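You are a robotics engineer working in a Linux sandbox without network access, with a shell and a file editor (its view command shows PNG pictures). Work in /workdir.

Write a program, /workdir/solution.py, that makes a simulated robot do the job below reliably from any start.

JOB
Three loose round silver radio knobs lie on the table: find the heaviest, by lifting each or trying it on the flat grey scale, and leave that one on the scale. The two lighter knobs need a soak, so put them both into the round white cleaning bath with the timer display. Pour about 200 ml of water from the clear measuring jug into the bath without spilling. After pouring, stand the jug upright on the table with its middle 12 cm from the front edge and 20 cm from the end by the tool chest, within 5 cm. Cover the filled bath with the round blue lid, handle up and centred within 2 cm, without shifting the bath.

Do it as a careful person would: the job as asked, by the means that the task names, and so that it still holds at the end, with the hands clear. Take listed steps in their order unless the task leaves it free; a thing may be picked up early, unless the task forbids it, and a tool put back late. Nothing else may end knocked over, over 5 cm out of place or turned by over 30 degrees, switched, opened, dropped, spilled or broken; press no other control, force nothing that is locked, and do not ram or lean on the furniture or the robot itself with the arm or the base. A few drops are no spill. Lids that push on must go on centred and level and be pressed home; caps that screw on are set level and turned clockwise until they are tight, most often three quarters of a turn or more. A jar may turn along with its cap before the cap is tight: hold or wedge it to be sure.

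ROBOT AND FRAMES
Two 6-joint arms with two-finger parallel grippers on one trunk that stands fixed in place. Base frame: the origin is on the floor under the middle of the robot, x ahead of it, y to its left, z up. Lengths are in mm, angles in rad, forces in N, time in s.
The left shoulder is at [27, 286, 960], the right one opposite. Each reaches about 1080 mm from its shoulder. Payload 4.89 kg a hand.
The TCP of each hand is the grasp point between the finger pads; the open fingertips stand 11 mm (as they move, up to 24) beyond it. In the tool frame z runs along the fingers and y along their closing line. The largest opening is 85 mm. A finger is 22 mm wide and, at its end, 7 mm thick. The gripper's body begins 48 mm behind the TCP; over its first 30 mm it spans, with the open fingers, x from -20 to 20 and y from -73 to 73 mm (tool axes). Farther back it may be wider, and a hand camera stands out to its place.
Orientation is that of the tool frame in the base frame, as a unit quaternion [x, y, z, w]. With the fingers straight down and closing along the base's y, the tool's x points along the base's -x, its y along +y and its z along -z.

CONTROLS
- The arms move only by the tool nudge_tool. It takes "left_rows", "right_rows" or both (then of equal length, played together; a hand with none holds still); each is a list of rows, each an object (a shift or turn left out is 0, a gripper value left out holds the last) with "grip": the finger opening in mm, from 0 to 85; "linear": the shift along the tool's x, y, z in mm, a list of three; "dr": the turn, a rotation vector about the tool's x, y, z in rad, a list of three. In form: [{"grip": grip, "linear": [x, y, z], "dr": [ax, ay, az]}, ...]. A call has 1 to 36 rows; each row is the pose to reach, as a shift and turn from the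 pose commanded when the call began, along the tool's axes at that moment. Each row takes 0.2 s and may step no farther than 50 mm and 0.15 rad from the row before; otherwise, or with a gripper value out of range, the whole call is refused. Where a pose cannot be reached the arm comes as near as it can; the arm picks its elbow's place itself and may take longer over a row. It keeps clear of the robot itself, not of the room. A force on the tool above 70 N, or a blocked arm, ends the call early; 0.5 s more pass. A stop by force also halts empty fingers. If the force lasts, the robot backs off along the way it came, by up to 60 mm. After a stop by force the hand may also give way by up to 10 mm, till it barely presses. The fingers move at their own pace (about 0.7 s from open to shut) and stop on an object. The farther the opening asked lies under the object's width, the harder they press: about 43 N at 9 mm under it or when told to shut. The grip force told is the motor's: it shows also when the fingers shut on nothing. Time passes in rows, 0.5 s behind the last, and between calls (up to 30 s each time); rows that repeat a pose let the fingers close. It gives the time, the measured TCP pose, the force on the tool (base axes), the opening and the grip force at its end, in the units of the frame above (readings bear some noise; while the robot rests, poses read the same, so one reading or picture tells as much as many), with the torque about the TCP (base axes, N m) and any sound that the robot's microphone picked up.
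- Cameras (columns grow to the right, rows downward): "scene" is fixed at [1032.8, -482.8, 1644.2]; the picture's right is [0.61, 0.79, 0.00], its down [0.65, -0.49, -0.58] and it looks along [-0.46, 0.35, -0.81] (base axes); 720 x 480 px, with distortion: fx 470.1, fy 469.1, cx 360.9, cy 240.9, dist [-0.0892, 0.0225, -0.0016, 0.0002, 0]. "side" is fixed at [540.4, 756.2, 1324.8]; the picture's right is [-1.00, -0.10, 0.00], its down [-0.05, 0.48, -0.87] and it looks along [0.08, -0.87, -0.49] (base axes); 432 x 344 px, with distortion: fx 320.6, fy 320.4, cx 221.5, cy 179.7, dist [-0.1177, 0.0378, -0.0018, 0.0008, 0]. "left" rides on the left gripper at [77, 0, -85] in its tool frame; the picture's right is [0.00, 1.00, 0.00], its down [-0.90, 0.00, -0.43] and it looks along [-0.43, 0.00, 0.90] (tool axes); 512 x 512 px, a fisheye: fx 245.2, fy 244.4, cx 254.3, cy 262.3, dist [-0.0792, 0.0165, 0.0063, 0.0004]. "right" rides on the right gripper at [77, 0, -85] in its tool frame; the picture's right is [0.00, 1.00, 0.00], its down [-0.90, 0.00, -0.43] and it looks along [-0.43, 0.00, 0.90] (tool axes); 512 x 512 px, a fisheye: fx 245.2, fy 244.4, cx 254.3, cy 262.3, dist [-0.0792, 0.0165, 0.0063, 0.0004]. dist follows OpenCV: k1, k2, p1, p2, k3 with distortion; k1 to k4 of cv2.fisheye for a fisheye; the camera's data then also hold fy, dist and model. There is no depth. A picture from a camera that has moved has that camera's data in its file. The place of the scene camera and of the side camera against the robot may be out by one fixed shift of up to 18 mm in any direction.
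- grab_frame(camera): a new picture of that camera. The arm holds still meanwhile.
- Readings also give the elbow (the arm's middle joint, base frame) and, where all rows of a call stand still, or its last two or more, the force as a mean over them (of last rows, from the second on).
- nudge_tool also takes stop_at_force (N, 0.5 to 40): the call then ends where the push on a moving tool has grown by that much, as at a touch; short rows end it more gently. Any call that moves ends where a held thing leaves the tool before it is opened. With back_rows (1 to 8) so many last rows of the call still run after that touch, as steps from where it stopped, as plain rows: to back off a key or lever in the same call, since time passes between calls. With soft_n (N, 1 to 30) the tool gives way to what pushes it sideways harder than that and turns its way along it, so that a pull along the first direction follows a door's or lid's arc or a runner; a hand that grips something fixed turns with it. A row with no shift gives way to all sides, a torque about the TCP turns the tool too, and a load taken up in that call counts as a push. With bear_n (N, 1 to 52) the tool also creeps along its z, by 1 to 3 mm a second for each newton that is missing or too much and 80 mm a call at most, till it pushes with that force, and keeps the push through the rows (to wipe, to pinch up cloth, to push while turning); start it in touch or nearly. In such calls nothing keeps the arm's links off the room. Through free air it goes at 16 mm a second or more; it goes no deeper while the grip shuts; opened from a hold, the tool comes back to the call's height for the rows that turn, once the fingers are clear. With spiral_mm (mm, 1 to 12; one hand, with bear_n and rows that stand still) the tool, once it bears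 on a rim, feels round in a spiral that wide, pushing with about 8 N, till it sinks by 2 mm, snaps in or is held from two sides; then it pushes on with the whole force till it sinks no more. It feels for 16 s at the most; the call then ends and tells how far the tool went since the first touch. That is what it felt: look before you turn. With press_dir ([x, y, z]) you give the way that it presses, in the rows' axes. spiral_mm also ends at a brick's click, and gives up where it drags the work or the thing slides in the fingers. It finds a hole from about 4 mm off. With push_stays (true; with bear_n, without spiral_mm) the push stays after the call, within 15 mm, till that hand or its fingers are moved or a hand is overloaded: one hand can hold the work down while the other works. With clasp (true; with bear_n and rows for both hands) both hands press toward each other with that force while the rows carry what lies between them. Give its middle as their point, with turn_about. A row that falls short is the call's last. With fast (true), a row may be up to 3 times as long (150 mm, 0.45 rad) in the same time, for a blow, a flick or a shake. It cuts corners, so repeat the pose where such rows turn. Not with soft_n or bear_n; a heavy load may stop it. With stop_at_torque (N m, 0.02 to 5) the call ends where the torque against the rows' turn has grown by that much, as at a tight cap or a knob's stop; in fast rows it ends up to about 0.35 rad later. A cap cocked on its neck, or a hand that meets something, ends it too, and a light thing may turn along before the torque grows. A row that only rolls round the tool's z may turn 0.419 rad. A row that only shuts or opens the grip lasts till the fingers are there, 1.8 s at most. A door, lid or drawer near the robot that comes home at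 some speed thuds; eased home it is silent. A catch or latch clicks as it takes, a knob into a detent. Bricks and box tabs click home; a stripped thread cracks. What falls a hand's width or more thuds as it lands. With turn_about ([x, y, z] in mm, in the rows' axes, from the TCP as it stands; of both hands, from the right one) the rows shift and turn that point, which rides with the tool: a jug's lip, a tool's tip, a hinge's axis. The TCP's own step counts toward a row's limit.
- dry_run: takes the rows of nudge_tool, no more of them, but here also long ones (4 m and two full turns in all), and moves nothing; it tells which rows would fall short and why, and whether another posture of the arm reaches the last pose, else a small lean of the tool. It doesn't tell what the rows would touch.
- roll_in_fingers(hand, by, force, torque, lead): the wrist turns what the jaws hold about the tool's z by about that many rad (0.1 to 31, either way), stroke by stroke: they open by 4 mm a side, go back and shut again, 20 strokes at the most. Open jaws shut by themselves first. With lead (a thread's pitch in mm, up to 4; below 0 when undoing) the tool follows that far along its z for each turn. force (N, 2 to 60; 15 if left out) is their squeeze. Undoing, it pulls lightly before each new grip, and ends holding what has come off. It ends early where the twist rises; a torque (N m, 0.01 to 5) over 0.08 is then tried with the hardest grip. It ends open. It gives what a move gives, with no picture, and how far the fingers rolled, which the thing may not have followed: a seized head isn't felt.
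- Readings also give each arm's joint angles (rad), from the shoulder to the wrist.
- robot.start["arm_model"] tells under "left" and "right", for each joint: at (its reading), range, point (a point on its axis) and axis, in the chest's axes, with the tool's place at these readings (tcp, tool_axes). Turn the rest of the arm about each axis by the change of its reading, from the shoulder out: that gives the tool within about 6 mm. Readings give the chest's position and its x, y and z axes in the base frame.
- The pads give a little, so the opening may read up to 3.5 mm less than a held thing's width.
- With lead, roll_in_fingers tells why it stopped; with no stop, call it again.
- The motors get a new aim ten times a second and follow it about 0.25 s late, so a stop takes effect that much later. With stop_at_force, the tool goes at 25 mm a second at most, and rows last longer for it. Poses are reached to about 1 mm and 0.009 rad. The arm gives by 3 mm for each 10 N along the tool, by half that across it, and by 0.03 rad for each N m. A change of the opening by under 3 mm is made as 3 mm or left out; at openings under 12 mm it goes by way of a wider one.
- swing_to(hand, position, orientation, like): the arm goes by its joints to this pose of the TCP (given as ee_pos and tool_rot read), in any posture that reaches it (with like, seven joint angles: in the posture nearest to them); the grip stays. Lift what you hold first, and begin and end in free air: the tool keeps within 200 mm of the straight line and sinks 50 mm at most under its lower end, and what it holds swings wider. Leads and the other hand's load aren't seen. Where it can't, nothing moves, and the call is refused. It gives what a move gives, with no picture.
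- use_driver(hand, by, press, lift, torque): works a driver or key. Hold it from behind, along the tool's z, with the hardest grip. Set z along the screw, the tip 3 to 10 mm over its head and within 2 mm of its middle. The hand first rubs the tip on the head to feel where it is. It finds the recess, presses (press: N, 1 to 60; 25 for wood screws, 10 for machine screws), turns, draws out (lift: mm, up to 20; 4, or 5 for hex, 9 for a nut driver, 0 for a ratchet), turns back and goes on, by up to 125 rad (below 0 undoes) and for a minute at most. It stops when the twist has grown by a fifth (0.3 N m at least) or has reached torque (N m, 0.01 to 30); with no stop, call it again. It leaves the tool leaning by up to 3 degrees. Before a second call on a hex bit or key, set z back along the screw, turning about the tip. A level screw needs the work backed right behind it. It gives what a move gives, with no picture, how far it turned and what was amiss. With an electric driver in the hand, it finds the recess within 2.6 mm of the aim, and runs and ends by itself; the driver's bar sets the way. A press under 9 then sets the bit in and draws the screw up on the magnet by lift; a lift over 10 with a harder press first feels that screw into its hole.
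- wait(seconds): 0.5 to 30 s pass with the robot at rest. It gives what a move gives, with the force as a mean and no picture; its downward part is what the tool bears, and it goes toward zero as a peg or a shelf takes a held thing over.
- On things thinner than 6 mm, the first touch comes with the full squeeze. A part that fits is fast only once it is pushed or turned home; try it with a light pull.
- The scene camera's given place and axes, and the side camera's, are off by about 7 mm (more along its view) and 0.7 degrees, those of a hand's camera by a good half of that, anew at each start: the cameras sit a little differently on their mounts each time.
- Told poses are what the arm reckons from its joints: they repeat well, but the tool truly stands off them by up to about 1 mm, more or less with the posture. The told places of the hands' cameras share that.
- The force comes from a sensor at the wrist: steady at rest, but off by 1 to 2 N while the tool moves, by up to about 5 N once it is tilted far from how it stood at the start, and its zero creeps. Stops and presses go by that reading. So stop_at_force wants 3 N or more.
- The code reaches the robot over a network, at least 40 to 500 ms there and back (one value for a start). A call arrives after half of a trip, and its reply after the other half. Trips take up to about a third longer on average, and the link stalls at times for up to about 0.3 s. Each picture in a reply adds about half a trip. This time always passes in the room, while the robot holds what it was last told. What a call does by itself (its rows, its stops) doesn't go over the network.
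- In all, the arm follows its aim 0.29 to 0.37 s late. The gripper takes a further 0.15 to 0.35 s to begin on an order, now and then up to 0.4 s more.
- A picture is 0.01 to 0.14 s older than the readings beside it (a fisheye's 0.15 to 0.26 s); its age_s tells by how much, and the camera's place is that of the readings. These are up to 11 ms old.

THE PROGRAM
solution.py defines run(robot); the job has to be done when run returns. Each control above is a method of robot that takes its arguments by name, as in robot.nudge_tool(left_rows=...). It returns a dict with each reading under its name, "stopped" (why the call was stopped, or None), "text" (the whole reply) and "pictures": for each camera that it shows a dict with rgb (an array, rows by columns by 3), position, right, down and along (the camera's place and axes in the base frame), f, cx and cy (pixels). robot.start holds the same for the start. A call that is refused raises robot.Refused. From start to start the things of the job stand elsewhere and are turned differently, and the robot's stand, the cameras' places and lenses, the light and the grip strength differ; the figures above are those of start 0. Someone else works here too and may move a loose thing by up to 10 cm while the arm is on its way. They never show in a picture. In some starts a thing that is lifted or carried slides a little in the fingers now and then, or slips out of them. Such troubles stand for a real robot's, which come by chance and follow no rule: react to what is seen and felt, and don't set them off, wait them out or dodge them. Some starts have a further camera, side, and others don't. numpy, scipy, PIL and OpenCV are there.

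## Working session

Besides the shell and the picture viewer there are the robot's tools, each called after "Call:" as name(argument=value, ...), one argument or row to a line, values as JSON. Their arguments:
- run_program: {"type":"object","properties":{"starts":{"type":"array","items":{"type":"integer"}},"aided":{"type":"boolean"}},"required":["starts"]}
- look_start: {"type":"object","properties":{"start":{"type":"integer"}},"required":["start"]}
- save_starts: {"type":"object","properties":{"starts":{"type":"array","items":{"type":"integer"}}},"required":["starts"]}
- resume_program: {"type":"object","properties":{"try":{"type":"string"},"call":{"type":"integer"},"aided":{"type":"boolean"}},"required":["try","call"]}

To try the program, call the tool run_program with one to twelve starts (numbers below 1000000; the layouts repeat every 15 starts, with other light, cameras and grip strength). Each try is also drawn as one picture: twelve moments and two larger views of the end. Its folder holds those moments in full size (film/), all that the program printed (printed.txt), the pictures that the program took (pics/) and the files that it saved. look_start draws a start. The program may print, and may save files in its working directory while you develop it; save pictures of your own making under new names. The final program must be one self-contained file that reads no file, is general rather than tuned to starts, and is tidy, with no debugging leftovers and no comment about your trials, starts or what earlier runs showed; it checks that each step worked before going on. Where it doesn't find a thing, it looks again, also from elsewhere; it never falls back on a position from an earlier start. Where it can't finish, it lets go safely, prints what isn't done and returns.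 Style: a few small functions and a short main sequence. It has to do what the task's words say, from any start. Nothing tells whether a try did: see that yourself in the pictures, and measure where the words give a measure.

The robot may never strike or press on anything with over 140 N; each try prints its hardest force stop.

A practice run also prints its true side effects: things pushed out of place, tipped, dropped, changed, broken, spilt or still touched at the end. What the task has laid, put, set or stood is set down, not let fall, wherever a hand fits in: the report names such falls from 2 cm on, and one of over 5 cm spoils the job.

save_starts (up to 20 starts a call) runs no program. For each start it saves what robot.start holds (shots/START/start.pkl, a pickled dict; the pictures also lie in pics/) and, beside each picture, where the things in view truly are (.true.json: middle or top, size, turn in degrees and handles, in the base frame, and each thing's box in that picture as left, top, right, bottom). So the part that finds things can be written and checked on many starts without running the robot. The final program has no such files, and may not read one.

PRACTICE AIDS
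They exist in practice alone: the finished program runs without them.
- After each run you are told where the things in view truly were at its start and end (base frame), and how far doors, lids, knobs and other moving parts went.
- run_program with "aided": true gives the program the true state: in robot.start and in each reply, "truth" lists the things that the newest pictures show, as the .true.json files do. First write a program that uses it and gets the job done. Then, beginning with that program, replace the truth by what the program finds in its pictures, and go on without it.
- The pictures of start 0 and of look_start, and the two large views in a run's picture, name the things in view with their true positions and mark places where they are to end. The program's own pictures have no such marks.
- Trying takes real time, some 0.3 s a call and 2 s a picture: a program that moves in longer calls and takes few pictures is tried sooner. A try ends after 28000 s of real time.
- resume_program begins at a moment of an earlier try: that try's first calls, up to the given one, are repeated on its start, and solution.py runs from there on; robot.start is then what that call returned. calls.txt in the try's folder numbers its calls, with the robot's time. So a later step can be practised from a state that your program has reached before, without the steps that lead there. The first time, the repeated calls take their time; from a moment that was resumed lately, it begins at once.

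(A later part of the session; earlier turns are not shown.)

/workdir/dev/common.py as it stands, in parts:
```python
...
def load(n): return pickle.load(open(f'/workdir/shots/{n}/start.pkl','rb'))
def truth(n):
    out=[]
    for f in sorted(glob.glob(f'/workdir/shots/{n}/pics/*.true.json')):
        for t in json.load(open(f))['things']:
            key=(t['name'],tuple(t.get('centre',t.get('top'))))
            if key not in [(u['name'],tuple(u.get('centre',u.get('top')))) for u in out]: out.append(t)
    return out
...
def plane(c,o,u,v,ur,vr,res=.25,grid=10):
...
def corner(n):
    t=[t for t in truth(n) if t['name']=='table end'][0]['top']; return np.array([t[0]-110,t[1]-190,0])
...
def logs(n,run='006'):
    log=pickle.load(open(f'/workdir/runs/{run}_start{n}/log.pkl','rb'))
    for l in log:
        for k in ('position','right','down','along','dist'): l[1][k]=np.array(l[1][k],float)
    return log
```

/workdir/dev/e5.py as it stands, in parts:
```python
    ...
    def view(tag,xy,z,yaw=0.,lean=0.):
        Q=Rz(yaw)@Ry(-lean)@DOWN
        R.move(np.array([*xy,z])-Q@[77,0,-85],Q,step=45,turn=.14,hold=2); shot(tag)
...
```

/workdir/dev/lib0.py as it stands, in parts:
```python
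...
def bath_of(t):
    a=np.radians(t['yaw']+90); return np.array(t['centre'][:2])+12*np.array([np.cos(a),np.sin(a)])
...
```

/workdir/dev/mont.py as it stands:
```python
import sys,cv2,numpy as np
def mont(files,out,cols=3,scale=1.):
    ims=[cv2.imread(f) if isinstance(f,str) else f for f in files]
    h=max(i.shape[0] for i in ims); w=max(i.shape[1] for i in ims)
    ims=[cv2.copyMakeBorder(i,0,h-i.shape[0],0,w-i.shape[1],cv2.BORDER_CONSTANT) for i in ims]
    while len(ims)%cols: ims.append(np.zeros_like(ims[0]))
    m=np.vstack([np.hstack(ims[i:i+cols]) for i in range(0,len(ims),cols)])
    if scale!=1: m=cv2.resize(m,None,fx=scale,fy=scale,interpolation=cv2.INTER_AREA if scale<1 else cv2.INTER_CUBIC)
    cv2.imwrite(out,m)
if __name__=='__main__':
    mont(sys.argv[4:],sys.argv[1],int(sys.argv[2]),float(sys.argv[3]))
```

View /workdir/dev/m.png

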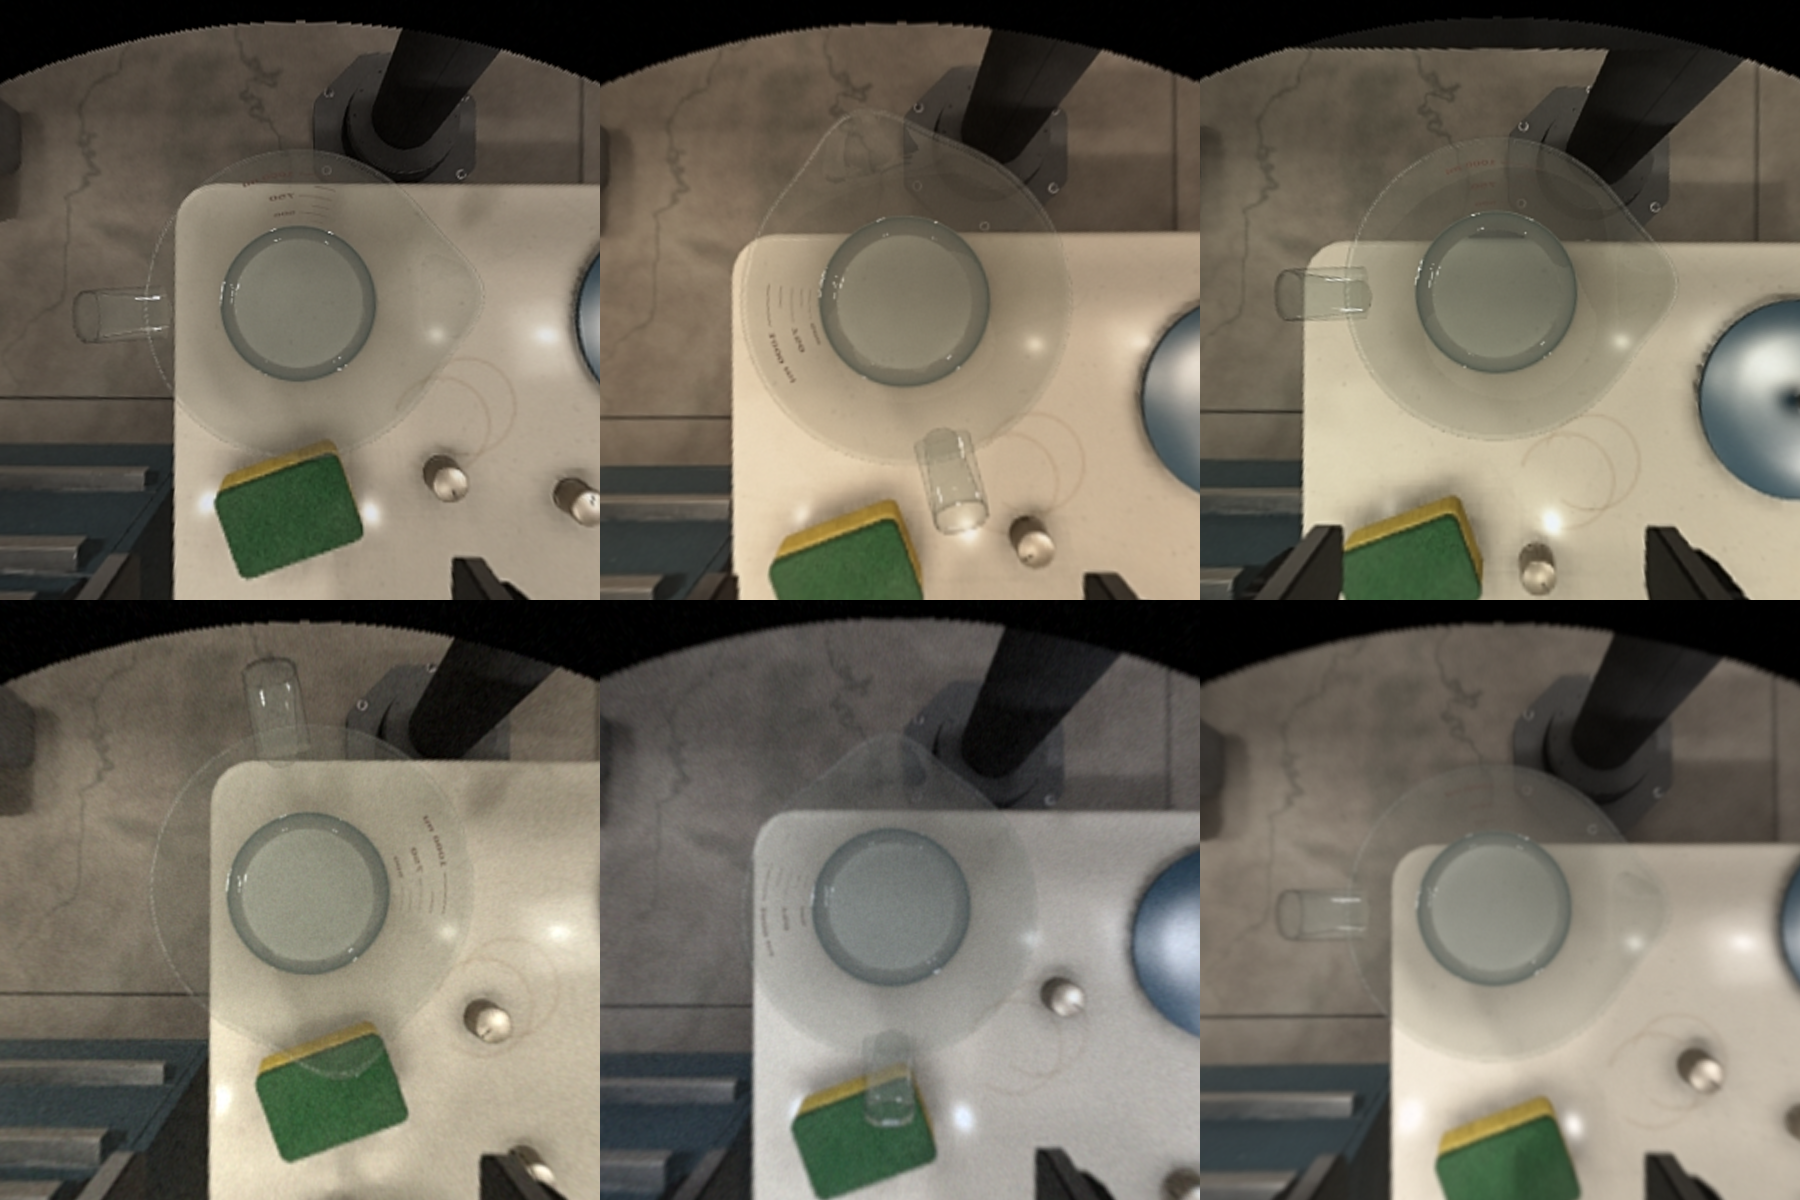

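```bash
cd /workdir && ls runs/005_start11/pics/*.png | tr '\n' ' '; python3 dev/mont.py dev/m.png 4 0.95 $(ls runs/005_start11/pics/*right.png | tail -n +2)
```

```text
runs/005_start11/pics/000_left.png runs/005_start11/pics/000_right.png runs/005_start11/pics/000_scene.png runs/005_start11/pics/000_side.png runs/005_start11/pics/005_right.png runs/005_start11/pics/007_right.png runs/005_start11/pics/011_right.png runs/005_start11/pics/020_right.png runs/005_start11/pics/029_right.png runs/005_start11/pics/035_right.png runs/005_start11/pics/036_scene.png runs/005_start11/pics/097_right.png runs/005_start11/pics/098_scene.png runs/005_start11/pics/120_right.png runs/005_start11/pics/121_scene.png runs/005_start11/pics/125_right.png runs/005_start11/pics/135_right.png 
```

View /workdir/dev/m.png

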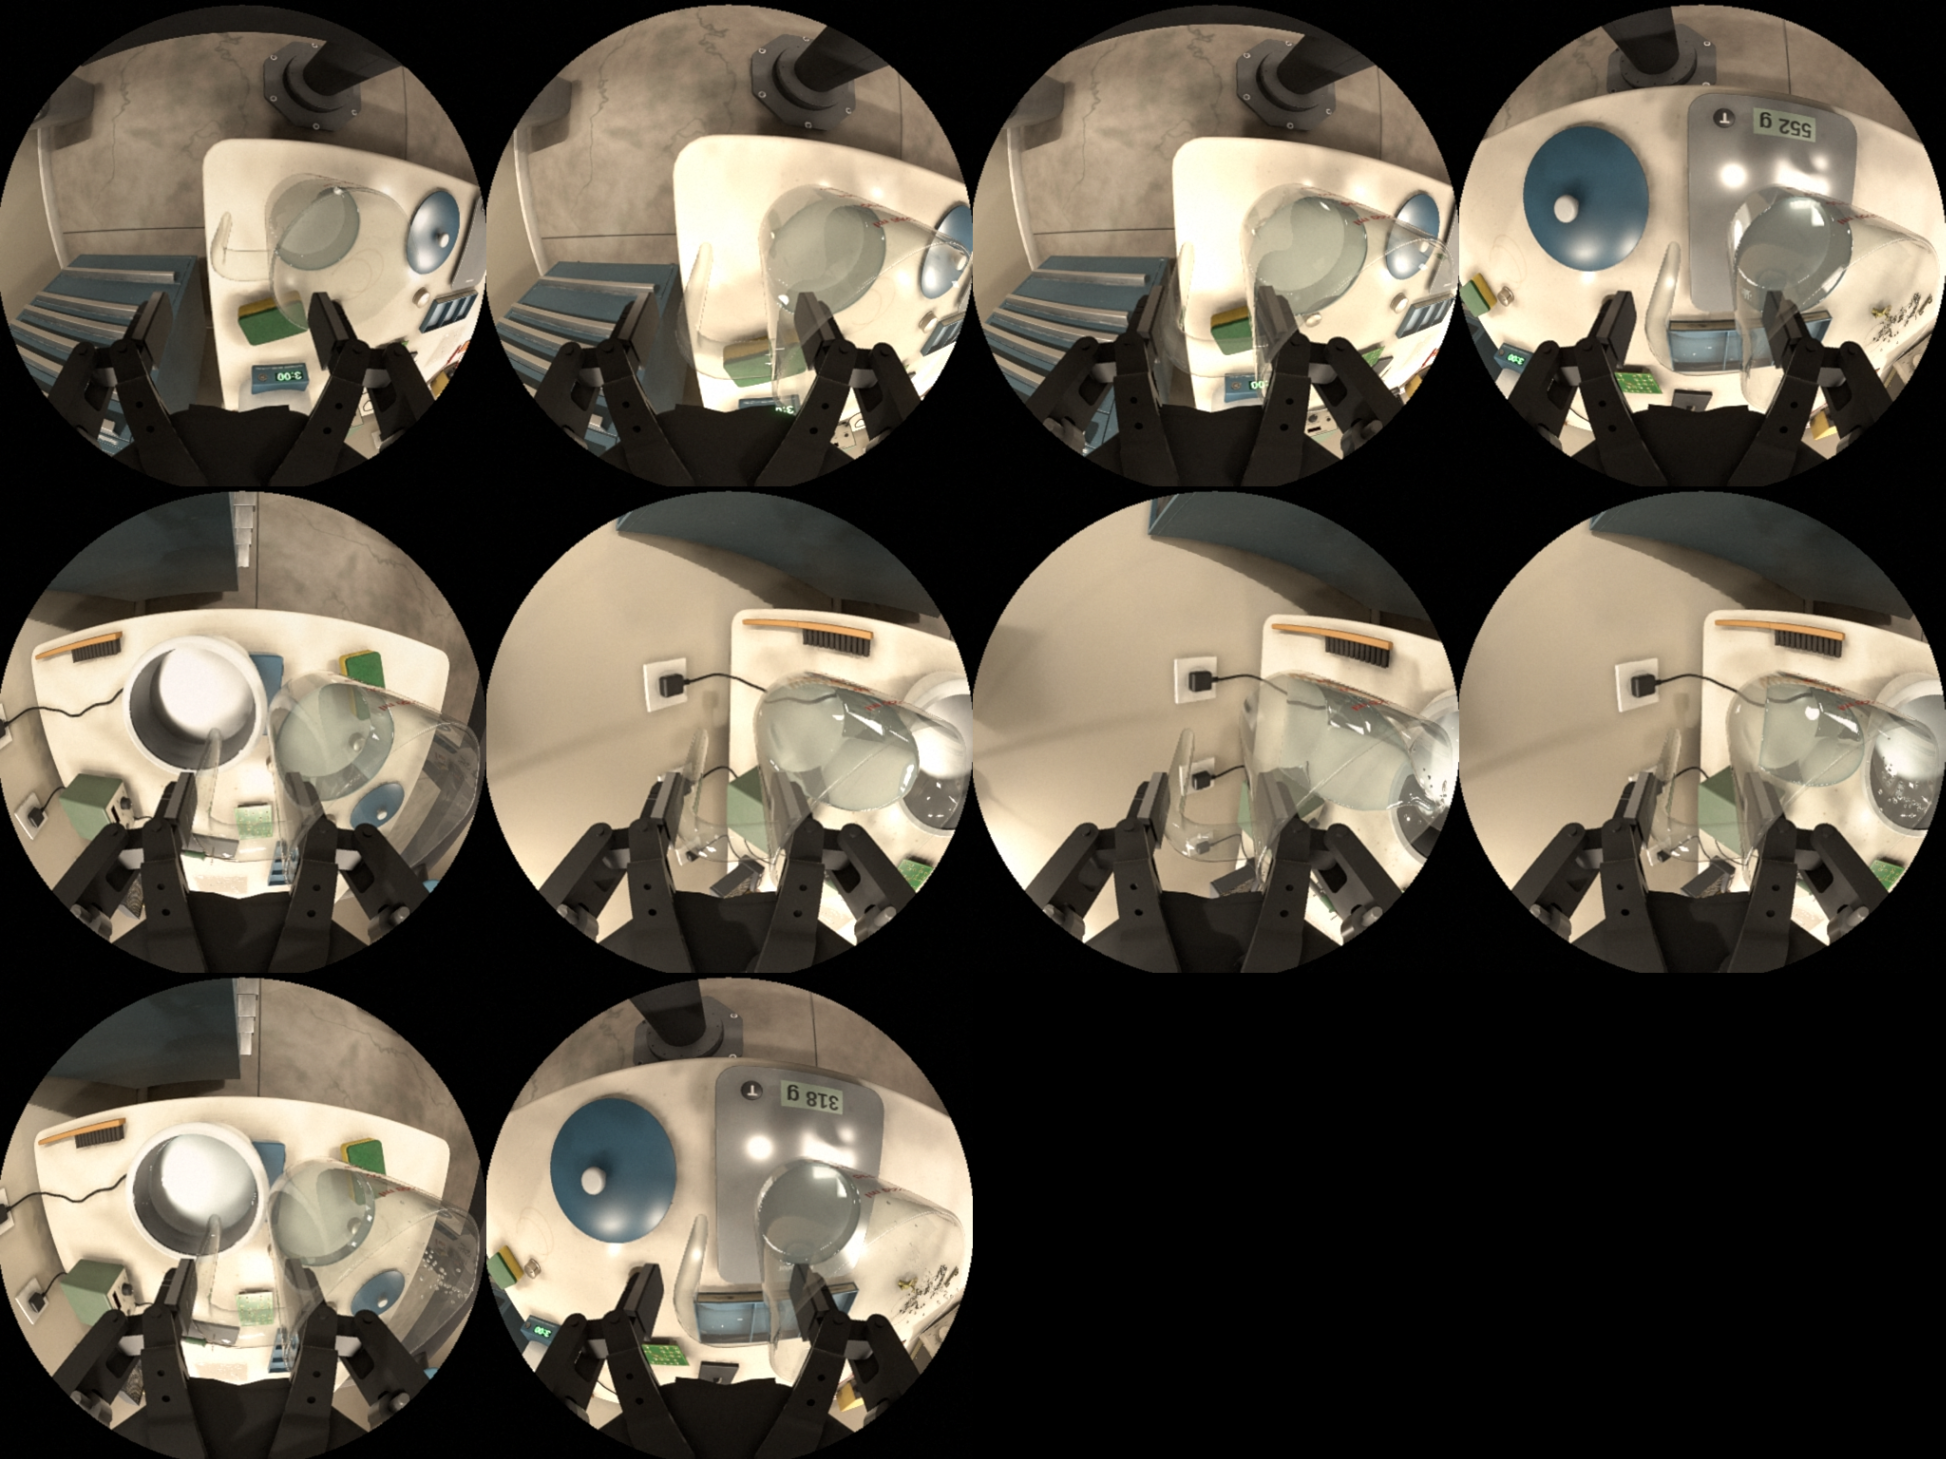

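```bash
cd /workdir && cat > dev/vis.py <<'E'
import cv2
import numpy as np
from scipy.optimize import least_squares
from scipy.spatial.transform import Rotation

TABLE = 740.0
CAMERA = np.array([77.0, 0.0, -85.0])
CAMERA_AXES = np.array([[0, 1, 0], [-0.9026, 0, -0.4305], [-0.4305, 0, 0.9026]])


def at(place, height):
    """Points of the room from places on the floor plan and one height."""
    place = np.asarray(place, float)
    return np.concatenate([place, np.full_like(place[..., :1], height)], -1)


def heading(angle):
    return np.stack([np.cos(angle), np.sin(angle)], -1)


class View:
    """A picture of the hand's camera that can be read at points of the room."""

    def __init__(self, picture, opening, mount):
        self.picture, self.opening = picture, opening
        self.position, self.axes = self.pose(mount)

    def pose(self, mount):
        """The camera's place and axes, given how it sits off on its mount."""
        axes = np.array([self.picture[k] for k in ("right", "down", "along")], float)
        return self.picture["position"] + mount[:3] @ axes, Rotation.from_rotvec(mount[3:]).as_matrix() @ axes

    def colours(self, points):
        """Log colours seen at the points; NaN outside the picture and behind the gripper."""
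        pic = self.picture
        ray = (points - self.position) @ self.axes.T
        spread = np.hypot(ray[..., 0], ray[..., 1]) + 1e-9
        angle = np.arctan2(spread, ray[..., 2])
        gain = angle * np.polyval([*pic["dist"][::-1], 1], angle ** 2) / spread
        columns = (pic["cx"] + pic["f"] * gain * ray[..., 0]).astype("f4")
        rows = (pic["cy"] + pic["fy"] * gain * ray[..., 1]).astype("f4")
        seen = cv2.remap(np.asarray(pic["rgb"], "f4"), columns, rows, cv2.INTER_LINEAR)
        ray = ray @ CAMERA_AXES
        hit = CAMERA + ray * (64 / np.maximum(-ray[..., :1], 1e-9))
        aside = abs(hit[..., 1]) - self.opening / 2
        hidden = (hit[..., 2] < 27) & (aside > -14) & (aside < 45 - hit[..., 2]) | (hit[..., 2] < -40)
        seen[hidden | (angle > 1.09)] = np.nan
        return np.log(seen + 10)

    def plan(self, centre, height, span, step):
        """A level square around the centre as seen from straight above: its places and colours."""
        ticks = np.arange(-span, span + step / 2, step)
        places = np.stack(np.meshgrid(ticks, ticks, indexing="ij"), -1) + centre
        return places, self.colours(at(places, height))


def edges(image, softness):
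    """Edge directions, dark to light, as complex numbers that are near 1 long at any clear edge."""
    along_x, along_y = np.gradient(cv2.GaussianBlur(image, (5, 5), 1.0))
    slope = np.nan_to_num(along_x + 1j * along_y)
    return slope / np.hypot(abs(slope), softness)


def circle_scores(view, near, span, height, radius, sign, softness=0.02):
    """How well a level circle shows at each place. Sign 1: dark inside; 0: either way."""
    step = min(radius / 16, 2)
    places, colours = view.plan(near, height, span + radius, step)
    field = edges(colours[..., 0], softness)
    ticks = np.arange(-round(radius / step) - 2, round(radius / step) + 3)
    offset = ticks[:, None] + 1j * ticks
    weight = np.maximum(1.5 - abs(abs(offset) - radius / step), 0)
    power = 1 if sign else 2
    kernel = np.exp(1j * power * np.angle(offset)) * weight / weight.sum()
    field = field ** power
    return places, sum(cv2.filter2D(part(field), -1, part(kernel), borderType=cv2.BORDER_CONSTANT) for part in (np.real, np.imag))


def rim_points(view, centre, height, radius, play):
    """Points of the strongest dark-to-light edge within some play of a level circle."""
    radii = radius + np.arange(-play, play, 0.25)
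    ways = heading(np.radians(np.arange(0, 360, 3)))
    profiles = view.colours(at(centre + ways[:, None] * radii[:, None], height))[..., 0]
    slope = np.gradient(cv2.GaussianBlur(np.exp(profiles), (15, 1), 3), axis=1)
    seen = ~np.isnan(slope).any(1)
    return centre + ways[seen] * radii[slope[seen].argmax(1), None]


def fit_circle(points, centre, radius):
    fit = least_squares(lambda c: np.linalg.norm(points - c[:2], axis=1) - c[2], [*centre, radius], loss="cauchy", f_scale=0.4)
    return fit.x[:2], fit.x[2], np.mean(abs(fit.fun) < 0.8) * len(points) / 120
E
cat > dev/t1.py <<'E'
import sys; sys.path.insert(0,'dev')
from common import logs,truth,corner; from vis import *; from lib0 import jug_of,bath_of
np.set_printoptions(precision=2,suppress=True,linewidth=200)
LZ=743
def best(pl,sc):
    i=np.unravel_index(sc.argmax(),sc.shape); return pl[i],sc[i]
def calib(log,idx,verbose=False):
    mount=np.zeros(6); obs=[]
    for i in idx:
        v=View(log[i][1],85,mount); c,s=best(*circle_scores(v,[550,-50],300,LZ,79,1))
        pts=rim_points(v,c,LZ,79,7); f=fit_circle(pts,c,79)
        if verbose: print('  ',i,c,round(s,2),f)
        obs.append((v,(at(pts,LZ)-v.position)@v.axes.T))
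    def res(x):
        out=[x[:6]/[5,5,5,.008,.008,.008]*.5]
        for v,r in obs:
            p,A=v.pose(x[:6]); d=r@A; q=p+d*((LZ-p[2])/d[:,2:]); out.append(np.linalg.norm(q[:,:2]-x[6:8],axis=1)-x[8])
        return np.concatenate(out)
    f=least_squares(res,[0]*6+[*c,79],loss='soft_l1',f_scale=.3,x_scale=[1,1,1,.003,.003,.003,1,1,1])
    return f.x,np.median(abs(f.fun))
if __name__=='__main__':
  for n in (0,1,3,5,7,9):
    log=logs(n); lid=[t for t in truth(n) if t['name']=='bath lid'][0]['centre'][:2]
    for idx in ([0,1,2,3],[0,1,2,3,4,5,6,11]):
        x,r=calib(log,idx,len(idx)==4); print(n,x[:3],np.degrees(x[3:6]),x[6:8]-lid,round(x[8],2),round(r,2))
E
python3 dev/t1.py
```

```text
   0 [479.  35.] 0.75 (array([477.94,  33.14]), np.float64(80.51908107768078), np.float64(0.7666666666666667))
   1 [479.  33.] 0.99 (array([479.13,  33.02]), np.float64(80.37625026040403), np.float64(0.9416666666666667))
   2 [479.  33.] 0.84 (array([479.25,  30.65]), np.float64(80.58634799647488), np.float64(0.875))
   3 [479.  33.] 0.85 (array([478.23,  30.79]), np.float64(80.44295347691441), np.float64(0.9083333333333333))
0 [ 1.8  -1.84  2.77] [0.11 0.16 0.23] [1.3  0.05] 79.5 0.24
0 [ 2.22 -1.8   2.72] [0.11 0.19 0.35] [1.27 0.  ] 79.59 0.31
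   0 [499.  37.] 0.75 (array([495.54,  35.31]), np.float64(81.40944787625305), np.float64(0.8333333333333334))
   1 [497.  39.] 0.88 (array([498.01,  38.05]), np.float64(82.23485110190843), np.float64(0.85))
   2 [489.  25.] 0.8 (array([495.45,  27.46]), np.float64(82.5992401472424), np.float64(0.625))
   3 [493.  27.] 0.7 (array([499.55,  31.11]), np.float64(82.40727637616595), np.float64(0.625))
1 [4.7  2.47 9.94] [-1.03  1.28  0.48] [-2.12 -0.68] 79.15 0.84
1 [  -4.16 -146.77  267.7 ] [ 12.76 -51.88  14.1 ] [  -3.87 -152.55] 152.43 14.57
   0 [443. -17.] 0.93 (array([441.38, -19.28]), np.float64(79.47975514764111), np.float64(0.9166666666666666))
   1 [441. -19.] 0.99 (array([441.69, -19.32]), np.float64(79.40402415400574), np.float64(0.975))
   2 [445. -19.] 0.9 (array([444.66, -22.7 ]), np.float64(79.47951431836418), np.float64(0.9333333333333333))
   3 [443. -13.] 0.9 (array([442.05, -14.93]), np.float64(79.5667020459255), np.float64(0.9166666666666666))
3 [1.1  3.77 2.71] [-0.   -0.14  0.08] [-1.01 -0.02] 79.33 0.21
3 [1.72 3.99 2.37] [-0.01 -0.08  0.2 ] [-1.08 -0.13] 79.45 0.27
   0 [415. -25.] 0.93 (array([419.33, -23.49]), np.float64(80.94397627174796), np.float64(0.8083333333333333))
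   1 [425. -21.] 0.91 (array([423.11, -22.01]), np.float64(81.65021178608768), np.float64(0.9416666666666667))
   2 [415. -35.] 0.82 (array([422.83, -32.54]), np.float64(81.94835940214585), np.float64(0.6166666666666667))
   3 [427. -23.] 0.72 (array([427.94, -23.05]), np.float64(82.45352806800416), np.float64(0.8916666666666667))
5 [-2.72 -0.09 12.87] [-0.   -0.05  0.23] [0.39 0.3 ] 78.62 0.37
5 [-1.35  0.97 11.11] [0.01 0.12 0.45] [0.17 0.02] 79.35 0.53
   0 [437.  15.] 0.94 (array([435.71,  13.2 ]), np.float64(78.35644679110484), np.float64(0.7083333333333334))
   1 [435.  11.] 0.99 (array([434.19,  12.21]), np.float64(78.33854799565735), np.float64(0.9166666666666666))
   2 [437.  21.] 0.92 (array([436.65,  18.83]), np.float64(78.34814164758572), np.float64(0.825))
   3 [431.  17.] 0.94 (array([429.44,  13.73]), np.float64(78.47585086580678), np.float64(0.8416666666666667))
7 [ 3.27 -1.4  -4.22] [ 0.02 -0.19 -0.07] [ 0.84 -1.34] 79.38 0.35
7 [ 3.99 -0.96 -3.69] [-0.13 -0.04 -0.06] [ 0.97 -1.26] 79.41 0.44
   0 [437.  21.] 0.73 (array([443.9 ,  22.42]), np.float64(78.21273005318983), np.float64(0.6166666666666667))
   1 [447.  25.] 0.91 (array([442.93,  23.69]), np.float64(78.33356240501125), np.float64(0.8916666666666667))
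   2 [451.  31.] 0.71 (array([444.89,  29.95]), np.float64(78.55591489929071), np.float64(0.7))
   3 [447.  23.] 0.74 (array([440.83,  23.04]), np.float64(78.65938992189959), np.float64(0.7083333333333334))
9 [ 0.98 -4.86 -3.53] [ 0.36 -0.01 -0.74] [ 2.14 -0.6 ] 78.61 0.52
9 [ 2.84 -3.56 -5.25] [ 0.29  0.25 -0.47] [ 1.72 -0.87] 79.2 0.62
```

```bash
cd /workdir && python3 - <<'E'
s=open('dev/vis.py').read()
i=s.index('def rim_points')
s=s[:i]+'''def trace_circle(view, centre, height, radius, play, tint=(1, 0, 0)):
    """Fits a level circle that is dark inside: centre, radius, share of it seen, and its edge points."""
    ways = heading(np.radians(np.arange(0, 360, 3)))
    circle = np.array([*centre, radius])
    for slack in (play, play / 2, play / 3):
        radii = circle[2] + np.arange(-slack, slack, 0.2)
        profiles = view.colours(at(circle[:2] + ways[:, None] * radii[:, None], height)) @ np.float32(tint)
        slope = np.gradient(cv2.GaussianBlur(np.exp(profiles), (15, 1), 3), axis=1)
        seen = ~np.isnan(slope).any(1)
        points = circle[:2] + ways[seen] * radii[slope[seen].argmax(1), None]
        if len(points) < 30:
            return centre, radius, 0, points
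        fit = least_squares(lambda c: np.linalg.norm(points - c[:2], axis=1) - c[2], circle, loss="cauchy", f_scale=slack / 8)
        circle = fit.x
    points = points[abs(fit.fun) < 1]
    return circle[:2], circle[2], len(points) / len(ways), points
'''
open('dev/vis.py','w').write(s)
s=open('dev/t1.py').read()
s=s.replace("pts=rim_points(v,c,LZ,79,7); f=fit_circle(pts,c,79)","*f,pts=trace_circle(v,c,LZ,79,14,TINT)").replace("if verbose: print('  ',i,c,round(s,2),f)","if verbose: print('  ',i,c,round(s,2),f[0],round(f[1],2),round(f[2],2))\n        if s<.6: continue").replace("LZ=743","LZ=743; TINT=(1,0,0)")
s=s.replace("    for idx in ([0,1,2,3],[0,1,2,3,4,5,6,11]):\n        x,r=calib(log,idx,len(idx)==4)","    for TINT in ((1,0,0),(1,0,-.7),(.5,.5,0)):\n      for idx in ([0,1,2,3],[0,1,2,3,4,5,6,11]):\n        x,r=calib(log,idx,0)")
open('dev/t1.py','w').write(s)
E
python3 dev/t1.py
```

```text
0 [ 1.77 -1.68  3.02] [0.06 0.17 0.2 ] [1.28 0.03] 79.43 0.2
0 [ 2.45 -1.65  2.86] [0.06 0.24 0.35] [ 1.24 -0.07] 79.52 0.26
0 [ 1.2  -1.71  3.57] [0.04 0.07 0.16] [1.44 0.07] 78.97 0.23
0 [ 1.9  -1.72  2.97] [0.08 0.14 0.33] [ 1.37 -0.03] 79.17 0.27
0 [ 1.78 -1.71  2.95] [0.07 0.17 0.21] [1.28 0.03] 79.45 0.2
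0 [ 2.46 -1.67  2.82] [0.07 0.24 0.35] [ 1.24 -0.07] 79.54 0.28
1 [-0.78 -2.37 11.68] [-0.15  0.44 -0.16] [1.34 0.54] 79.32 0.22
1 [-0.65 -2.53 11.78] [-0.14  0.44 -0.11] [1.38 0.5 ] 79.3 0.23
1 [-1.23 -2.3  12.42] [-0.23  0.38 -0.25] [1.5  0.63] 78.74 0.24
1 [-0.99 -2.46 12.03] [-0.17  0.37 -0.14] [1.48 0.55] 78.82 0.25
1 [-0.73 -2.35 11.64] [-0.15  0.45 -0.16] [1.36 0.52] 79.33 0.22
1 [-0.6  -2.51 11.77] [-0.13  0.45 -0.12] [1.41 0.47] 79.3 0.22
3 [1.14 3.84 2.85] [-0.03 -0.14  0.1 ] [-1.   -0.09] 79.28 0.22
3 [1.56 3.96 2.56] [-0.02 -0.09  0.18] [-1.05 -0.16] 79.38 0.24
3 [0.91 4.03 3.35] [-0.08 -0.17  0.06] [-0.89 -0.03] 78.85 0.22
3 [1.3  4.07 2.55] [-0.03 -0.14  0.17] [-0.99 -0.11] 79.06 0.22
3 [1.16 3.85 2.8 ] [-0.02 -0.13  0.09] [-1.  -0.1] 79.29 0.22
3 [1.54 3.94 2.55] [-0.02 -0.1   0.18] [-1.04 -0.16] 79.38 0.25
5 [-1.04  0.36 12.07] [-0.04  0.22  0.21] [0.63 0.88] 79.04 0.2
5 [-0.93  0.41 11.4 ] [0.02 0.21 0.27] [0.53 0.82] 79.21 0.25
5 [-1.57  0.16 12.93] [-0.08  0.08  0.23] [0.82 0.86] 78.38 0.23
5 [-1.19  0.54 11.5 ] [-0.01  0.14  0.29] [0.56 0.83] 78.78 0.27
5 [-0.93  0.36 11.95] [-0.03  0.24  0.21] [0.6  0.85] 79.06 0.22
5 [-0.83  0.39 11.34] [0.02 0.23 0.28] [0.51 0.8 ] 79.22 0.24
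7 [ 3.55 -1.52 -4.23] [ 0.04 -0.15 -0.03] [ 0.85 -1.51] 79.24 0.27
7 [ 4.04 -1.07 -3.41] [-0.12 -0.04 -0.03] [ 0.97 -1.45] 79.2 0.34
7 [ 2.82 -1.95 -3.3 ] [ 0.03 -0.3  -0.08] [ 1.16 -1.39] 78.5 0.28
7 [ 3.42 -1.29 -3.42] [-0.09 -0.16 -0.08] [ 1.11 -1.3 ] 78.71 0.34
7 [ 3.56 -1.35 -4.12] [-0.   -0.14 -0.05] [ 0.84 -1.5 ] 79.27 0.27
7 [ 4.03 -0.98 -3.38] [-0.14 -0.05 -0.03] [ 0.96 -1.45] 79.25 0.34
9 [ 2.08 -1.59 -2.56] [-0.31  0.12 -0.45] [ 0.42 -1.11] 78.85 0.17
9 [ 2.39 -1.64 -3.73] [-0.2   0.11 -0.28] [ 0.23 -1.24] 79.13 0.29
9 [ 1.24 -1.96 -1.57] [-0.33 -0.05 -0.49] [ 0.73 -1.06] 78.04 0.19
9 [ 1.89 -1.89 -3.82] [-0.14  0.01 -0.29] [ 0.39 -1.19] 78.59 0.33
9 [ 2.09 -1.59 -2.66] [-0.31  0.12 -0.45] [ 0.4  -1.11] 78.89 0.18
9 [ 2.48 -1.63 -3.78] [-0.2   0.12 -0.27] [ 0.22 -1.25] 79.17 0.29
```

```bash
cd /workdir && cat > dev/t2.py <<'E'
from t1 import *
from mont import mont
def show(v,c,z,span,step):
    pl,col=v.plan(np.array(c,float),z,span,step); return np.nan_to_num(np.exp(col)-10,nan=0).clip(0,255).astype('u1')[:,:,::-1].copy()
if __name__=='__main__':
  ims=[]
  for n in (0,1,3,5,7,9):
    log=logs(n); m=calib(log,[0,1,2,3])[0][:6]; b=bath_of([t for t in truth(n) if 'ultra' in t['name']][0]); cor=corner(n)[:2]
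    for i in (0,1,10,11):
        v=View(log[i][1],85,m); c,s=best(*circle_scores(v,cor+[450,300],300,860,65.5,1)); f=trace_circle(v,c,860,65.5,6)
        print(n,i,'bath',c-b,round(s,2),f[0]-b,round(f[1],2),round(f[2],2),(v.position[:2]-b).round())
    ims.append(show(View(log[0][1],85,m),cor+[330,330],740,420,1.4))
  mont(ims,'dev/m.png',3,1)
E
python3 dev/t2.py
```

```text
0 0 bath [-365.5  140.5] 0.66 [-366.89  141.55] 60.07 0.83 [-251.   44.]
0 1 bath [-141.5   18.5] 0.45 [-136.61   15.62] 64.74 0.63 [-391.    3.]
0 10 bath [-37.5   8.5] 0.57 [-37.28  10.79] 63.32 0.57 [-109.    2.]
0 11 bath [-119.5   72.5] 0.33 [-119.57   71.63] 63.65 0.48 [-251.  113.]
1 0 bath [-1.5  2.5] 0.75 [-2.91  0.61] 67.03 0.79 [-297.   76.]
1 1 bath [-167.5    6.5] 0.49 [-168.48    5.7 ] 64.37 0.68 [-438.   35.]
1 10 bath [-41.5  -1.5] 0.54 [-40.7   -1.73] 66.69 0.61 [-105.   -0.]
1 11 bath [-389.5  202.5] 0.33 [-390.27  202.92] 64.22 0.33 [-296.  147.]
3 0 bath [-290.6   272.22] 0.59 [-291.99  274.49] 60.48 0.8 [-152.  210.]
3 1 bath [-334.6   272.22] 0.41 [-333.66  270.91] 63.81 0.56 [-292.  170.]
3 10 bath [-42.6    8.22] 0.49 [-40.92   8.7 ] 63.69 0.63 [-106.   -0.]
3 11 bath [-288.6   252.22] 0.36 [-292.07  254.13] 63.66 0.5 [-200.  231.]
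5 0 bath [-292.95  265.19] 0.59 [-294.6   266.01] 60.0 0.77 [-142.  209.]
5 1 bath [-108.95   71.19] 0.51 [-111.13   75.11] 62.27 0.57 [-282.  168.]
5 10 bath [-40.95  13.19] 0.63 [-40.61  14.31] 66.33 0.7 [-103.   -0.]
5 11 bath [-92.95 123.19] 0.34 [-95.09 123.81] 62.52 0.47 [-192.  228.]
7 0 bath [-350.38  261.17] 0.75 [-351.54  261.07] 58.96 0.88 [-203.  170.]
7 1 bath [-268.38  399.17] 0.44 [-270.78  398.57] 62.47 0.68 [-342.  127.]
7 10 bath [-38.38   9.17] 0.53 [-40.18   9.69] 63.96 0.67 [-111.    2.]
7 11 bath [-334.38  393.17] 0.32 [-332.66  395.93] 62.07 0.33 [-253.  239.]
9 0 bath [-163.48  347.13] 0.56 [-168.21  347.19] 62.97 0.77 [-192.   88.]
9 1 bath [-9.48 -0.87] 0.55 [-6.93 -0.63] 65.59 0.57 [-331.   47.]
9 10 bath [-45.48   1.13] 0.64 [-44.1    3.82] 63.52 0.68 [-114.    2.]
9 11 bath [-81.48  65.13] 0.53 [-77.93  64.36] 66.17 0.47 [-192.  157.]
```

View /workdir/dev/m.png

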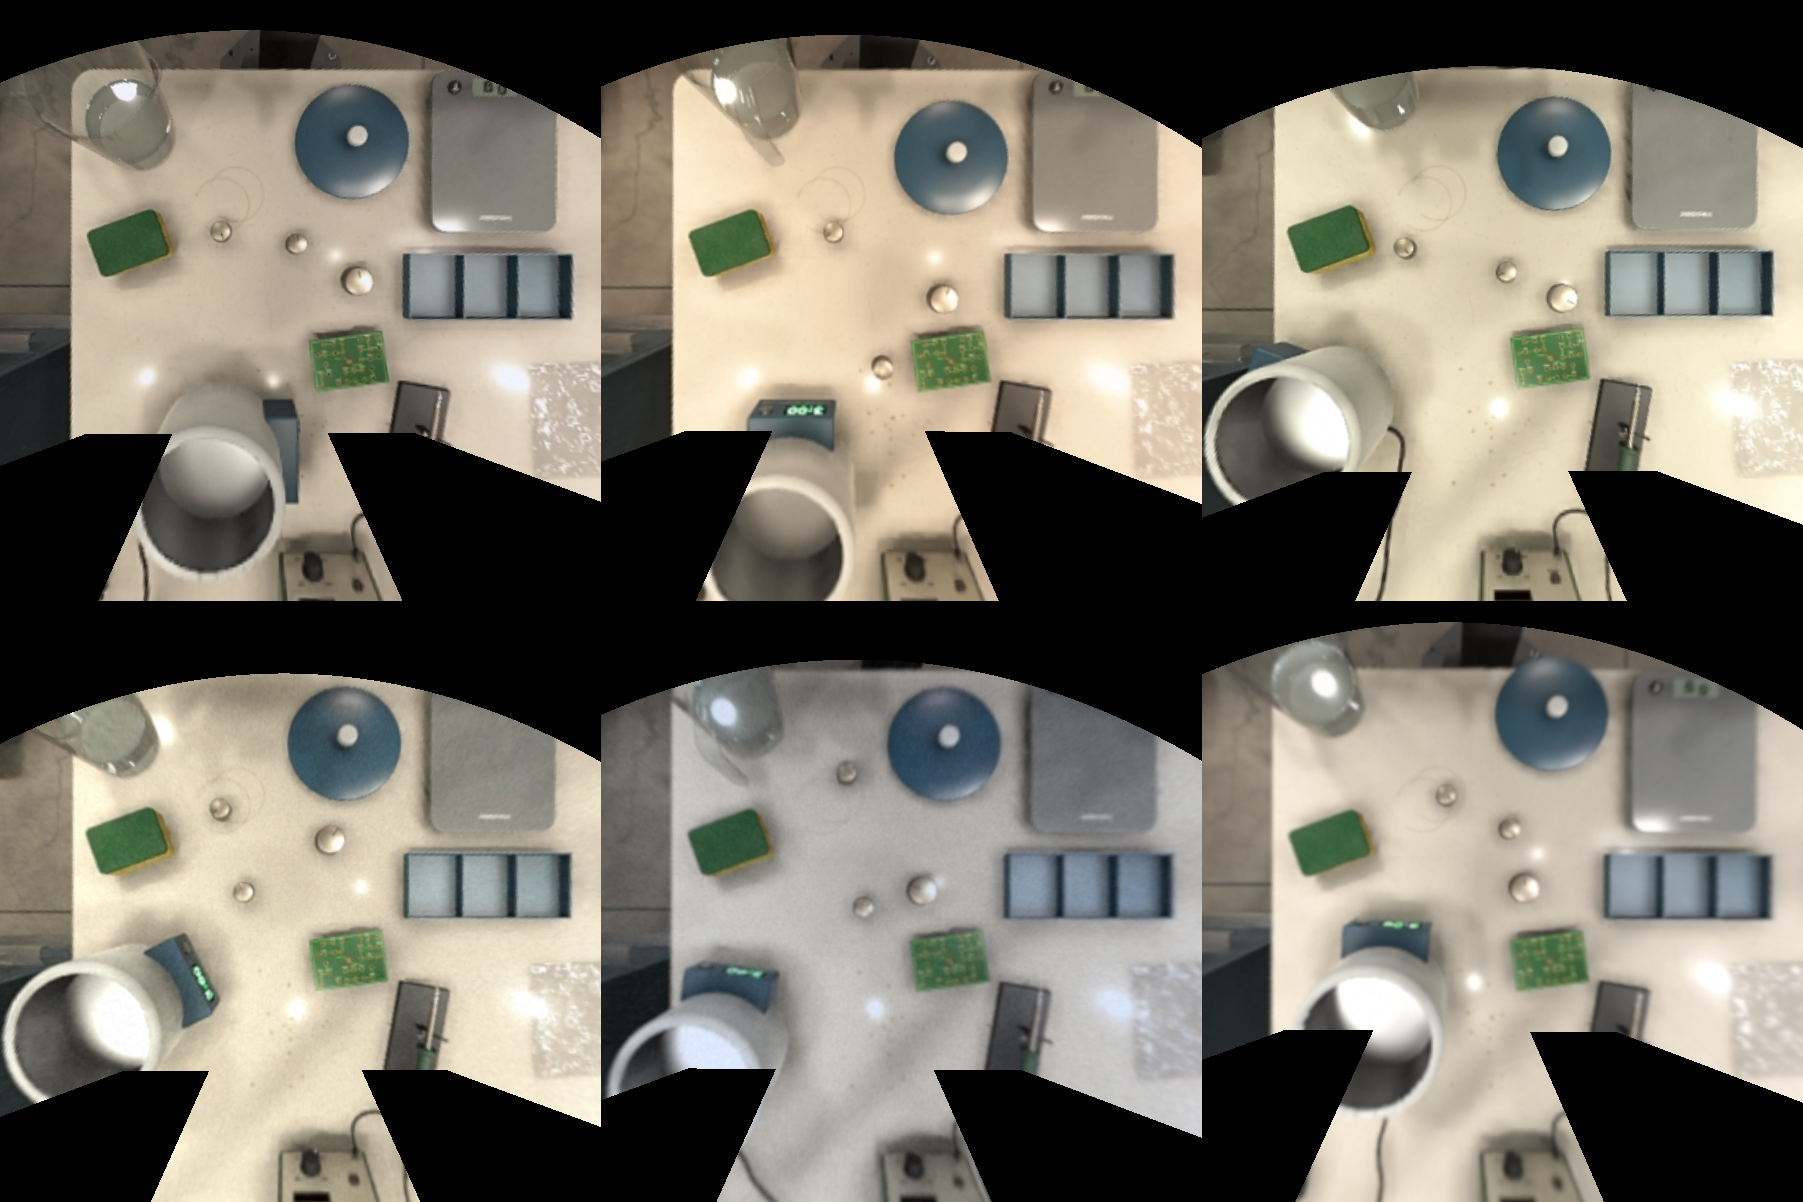

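```bash
cd /workdir && cat > dev/t3.py <<'E'
from t2 import *
from common import load,plane
ims=[]
for n in (0,1,3,5,7,9):
    log=logs(n); m=calib(log,[0,1,2,3])[0][:6]; b=bath_of([t for t in truth(n) if 'ultra' in t['name']][0]); cor=corner(n)[:2]
    im=show(View(log[10][1],85,m),b,860,120,.8)
    for a in range(0,360,10): cv2.circle(im,(int(150+65.5/.8*np.cos(np.radians(a))),int(150+65.5/.8*np.sin(np.radians(a)))),1,(0,0,255),-1)
    ims.append(im)
for n in range(18):
    b=bath_of([t for t in truth(n) if 'ultra' in t['name']][0]); c=load(n)['pictures']['scene']; print(n,b.round(),(b-corner(n)[:2]).round(),np.round(c['position']))
    ims.append(plane(c,[*b,860],[0,1,0],[1,0,0],(-120,120),(-120,120),.8,0))
mont(ims,'dev/m.png',6,1)
E
python3 dev/t3.py
```

```text
0 [ 892. -152.] [522. 218.] [1033. -483. 1644.]
1 [ 942. -186.] [572. 184.] [ 732. -685. 1549.]
2 [914. -99.] [544. 221.] [ 491.  680. 1528.]
3 [ 795. -320.] [475. 100.] [ 991.  236. 1708.]
4 [ 873. -184.] [503. 186.] [ 927. -515. 1656.]
5 [ 789. -319.] [469. 101.] [ 856.  339. 1698.]
6 [ 771. -303.] [451. 117.] [ 237. -776. 1456.]
7 [ 841. -277.] [521.  93.] [ 892.  436. 1644.]
8 [ 860. -278.] [490.  92.] [ 483.  665. 1476.]
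9 [ 830. -197.] [460. 173.] [1096. -215. 1662.]
10 [ 866. -142.] [496. 228.] [ 365.  523. 1576.]
11 [ 815. -246.] [495. 124.] [ 212. -750. 1410.]
12 [ 818. -151.] [498. 219.] [ 967. -582. 1530.]
13 [ 811. -220.] [441. 150.] [ 123. -812. 1760.]
14 [ 856. -242.] [486. 178.] [ 961.  586. 1931.]
15 [ 892. -152.] [522. 218.] [ 881. -624. 1591.]
16 [ 942. -186.] [572. 184.] [ 490.  591. 1566.]
17 [914. -99.] [544. 221.] [ 346.  991. 1656.]
```

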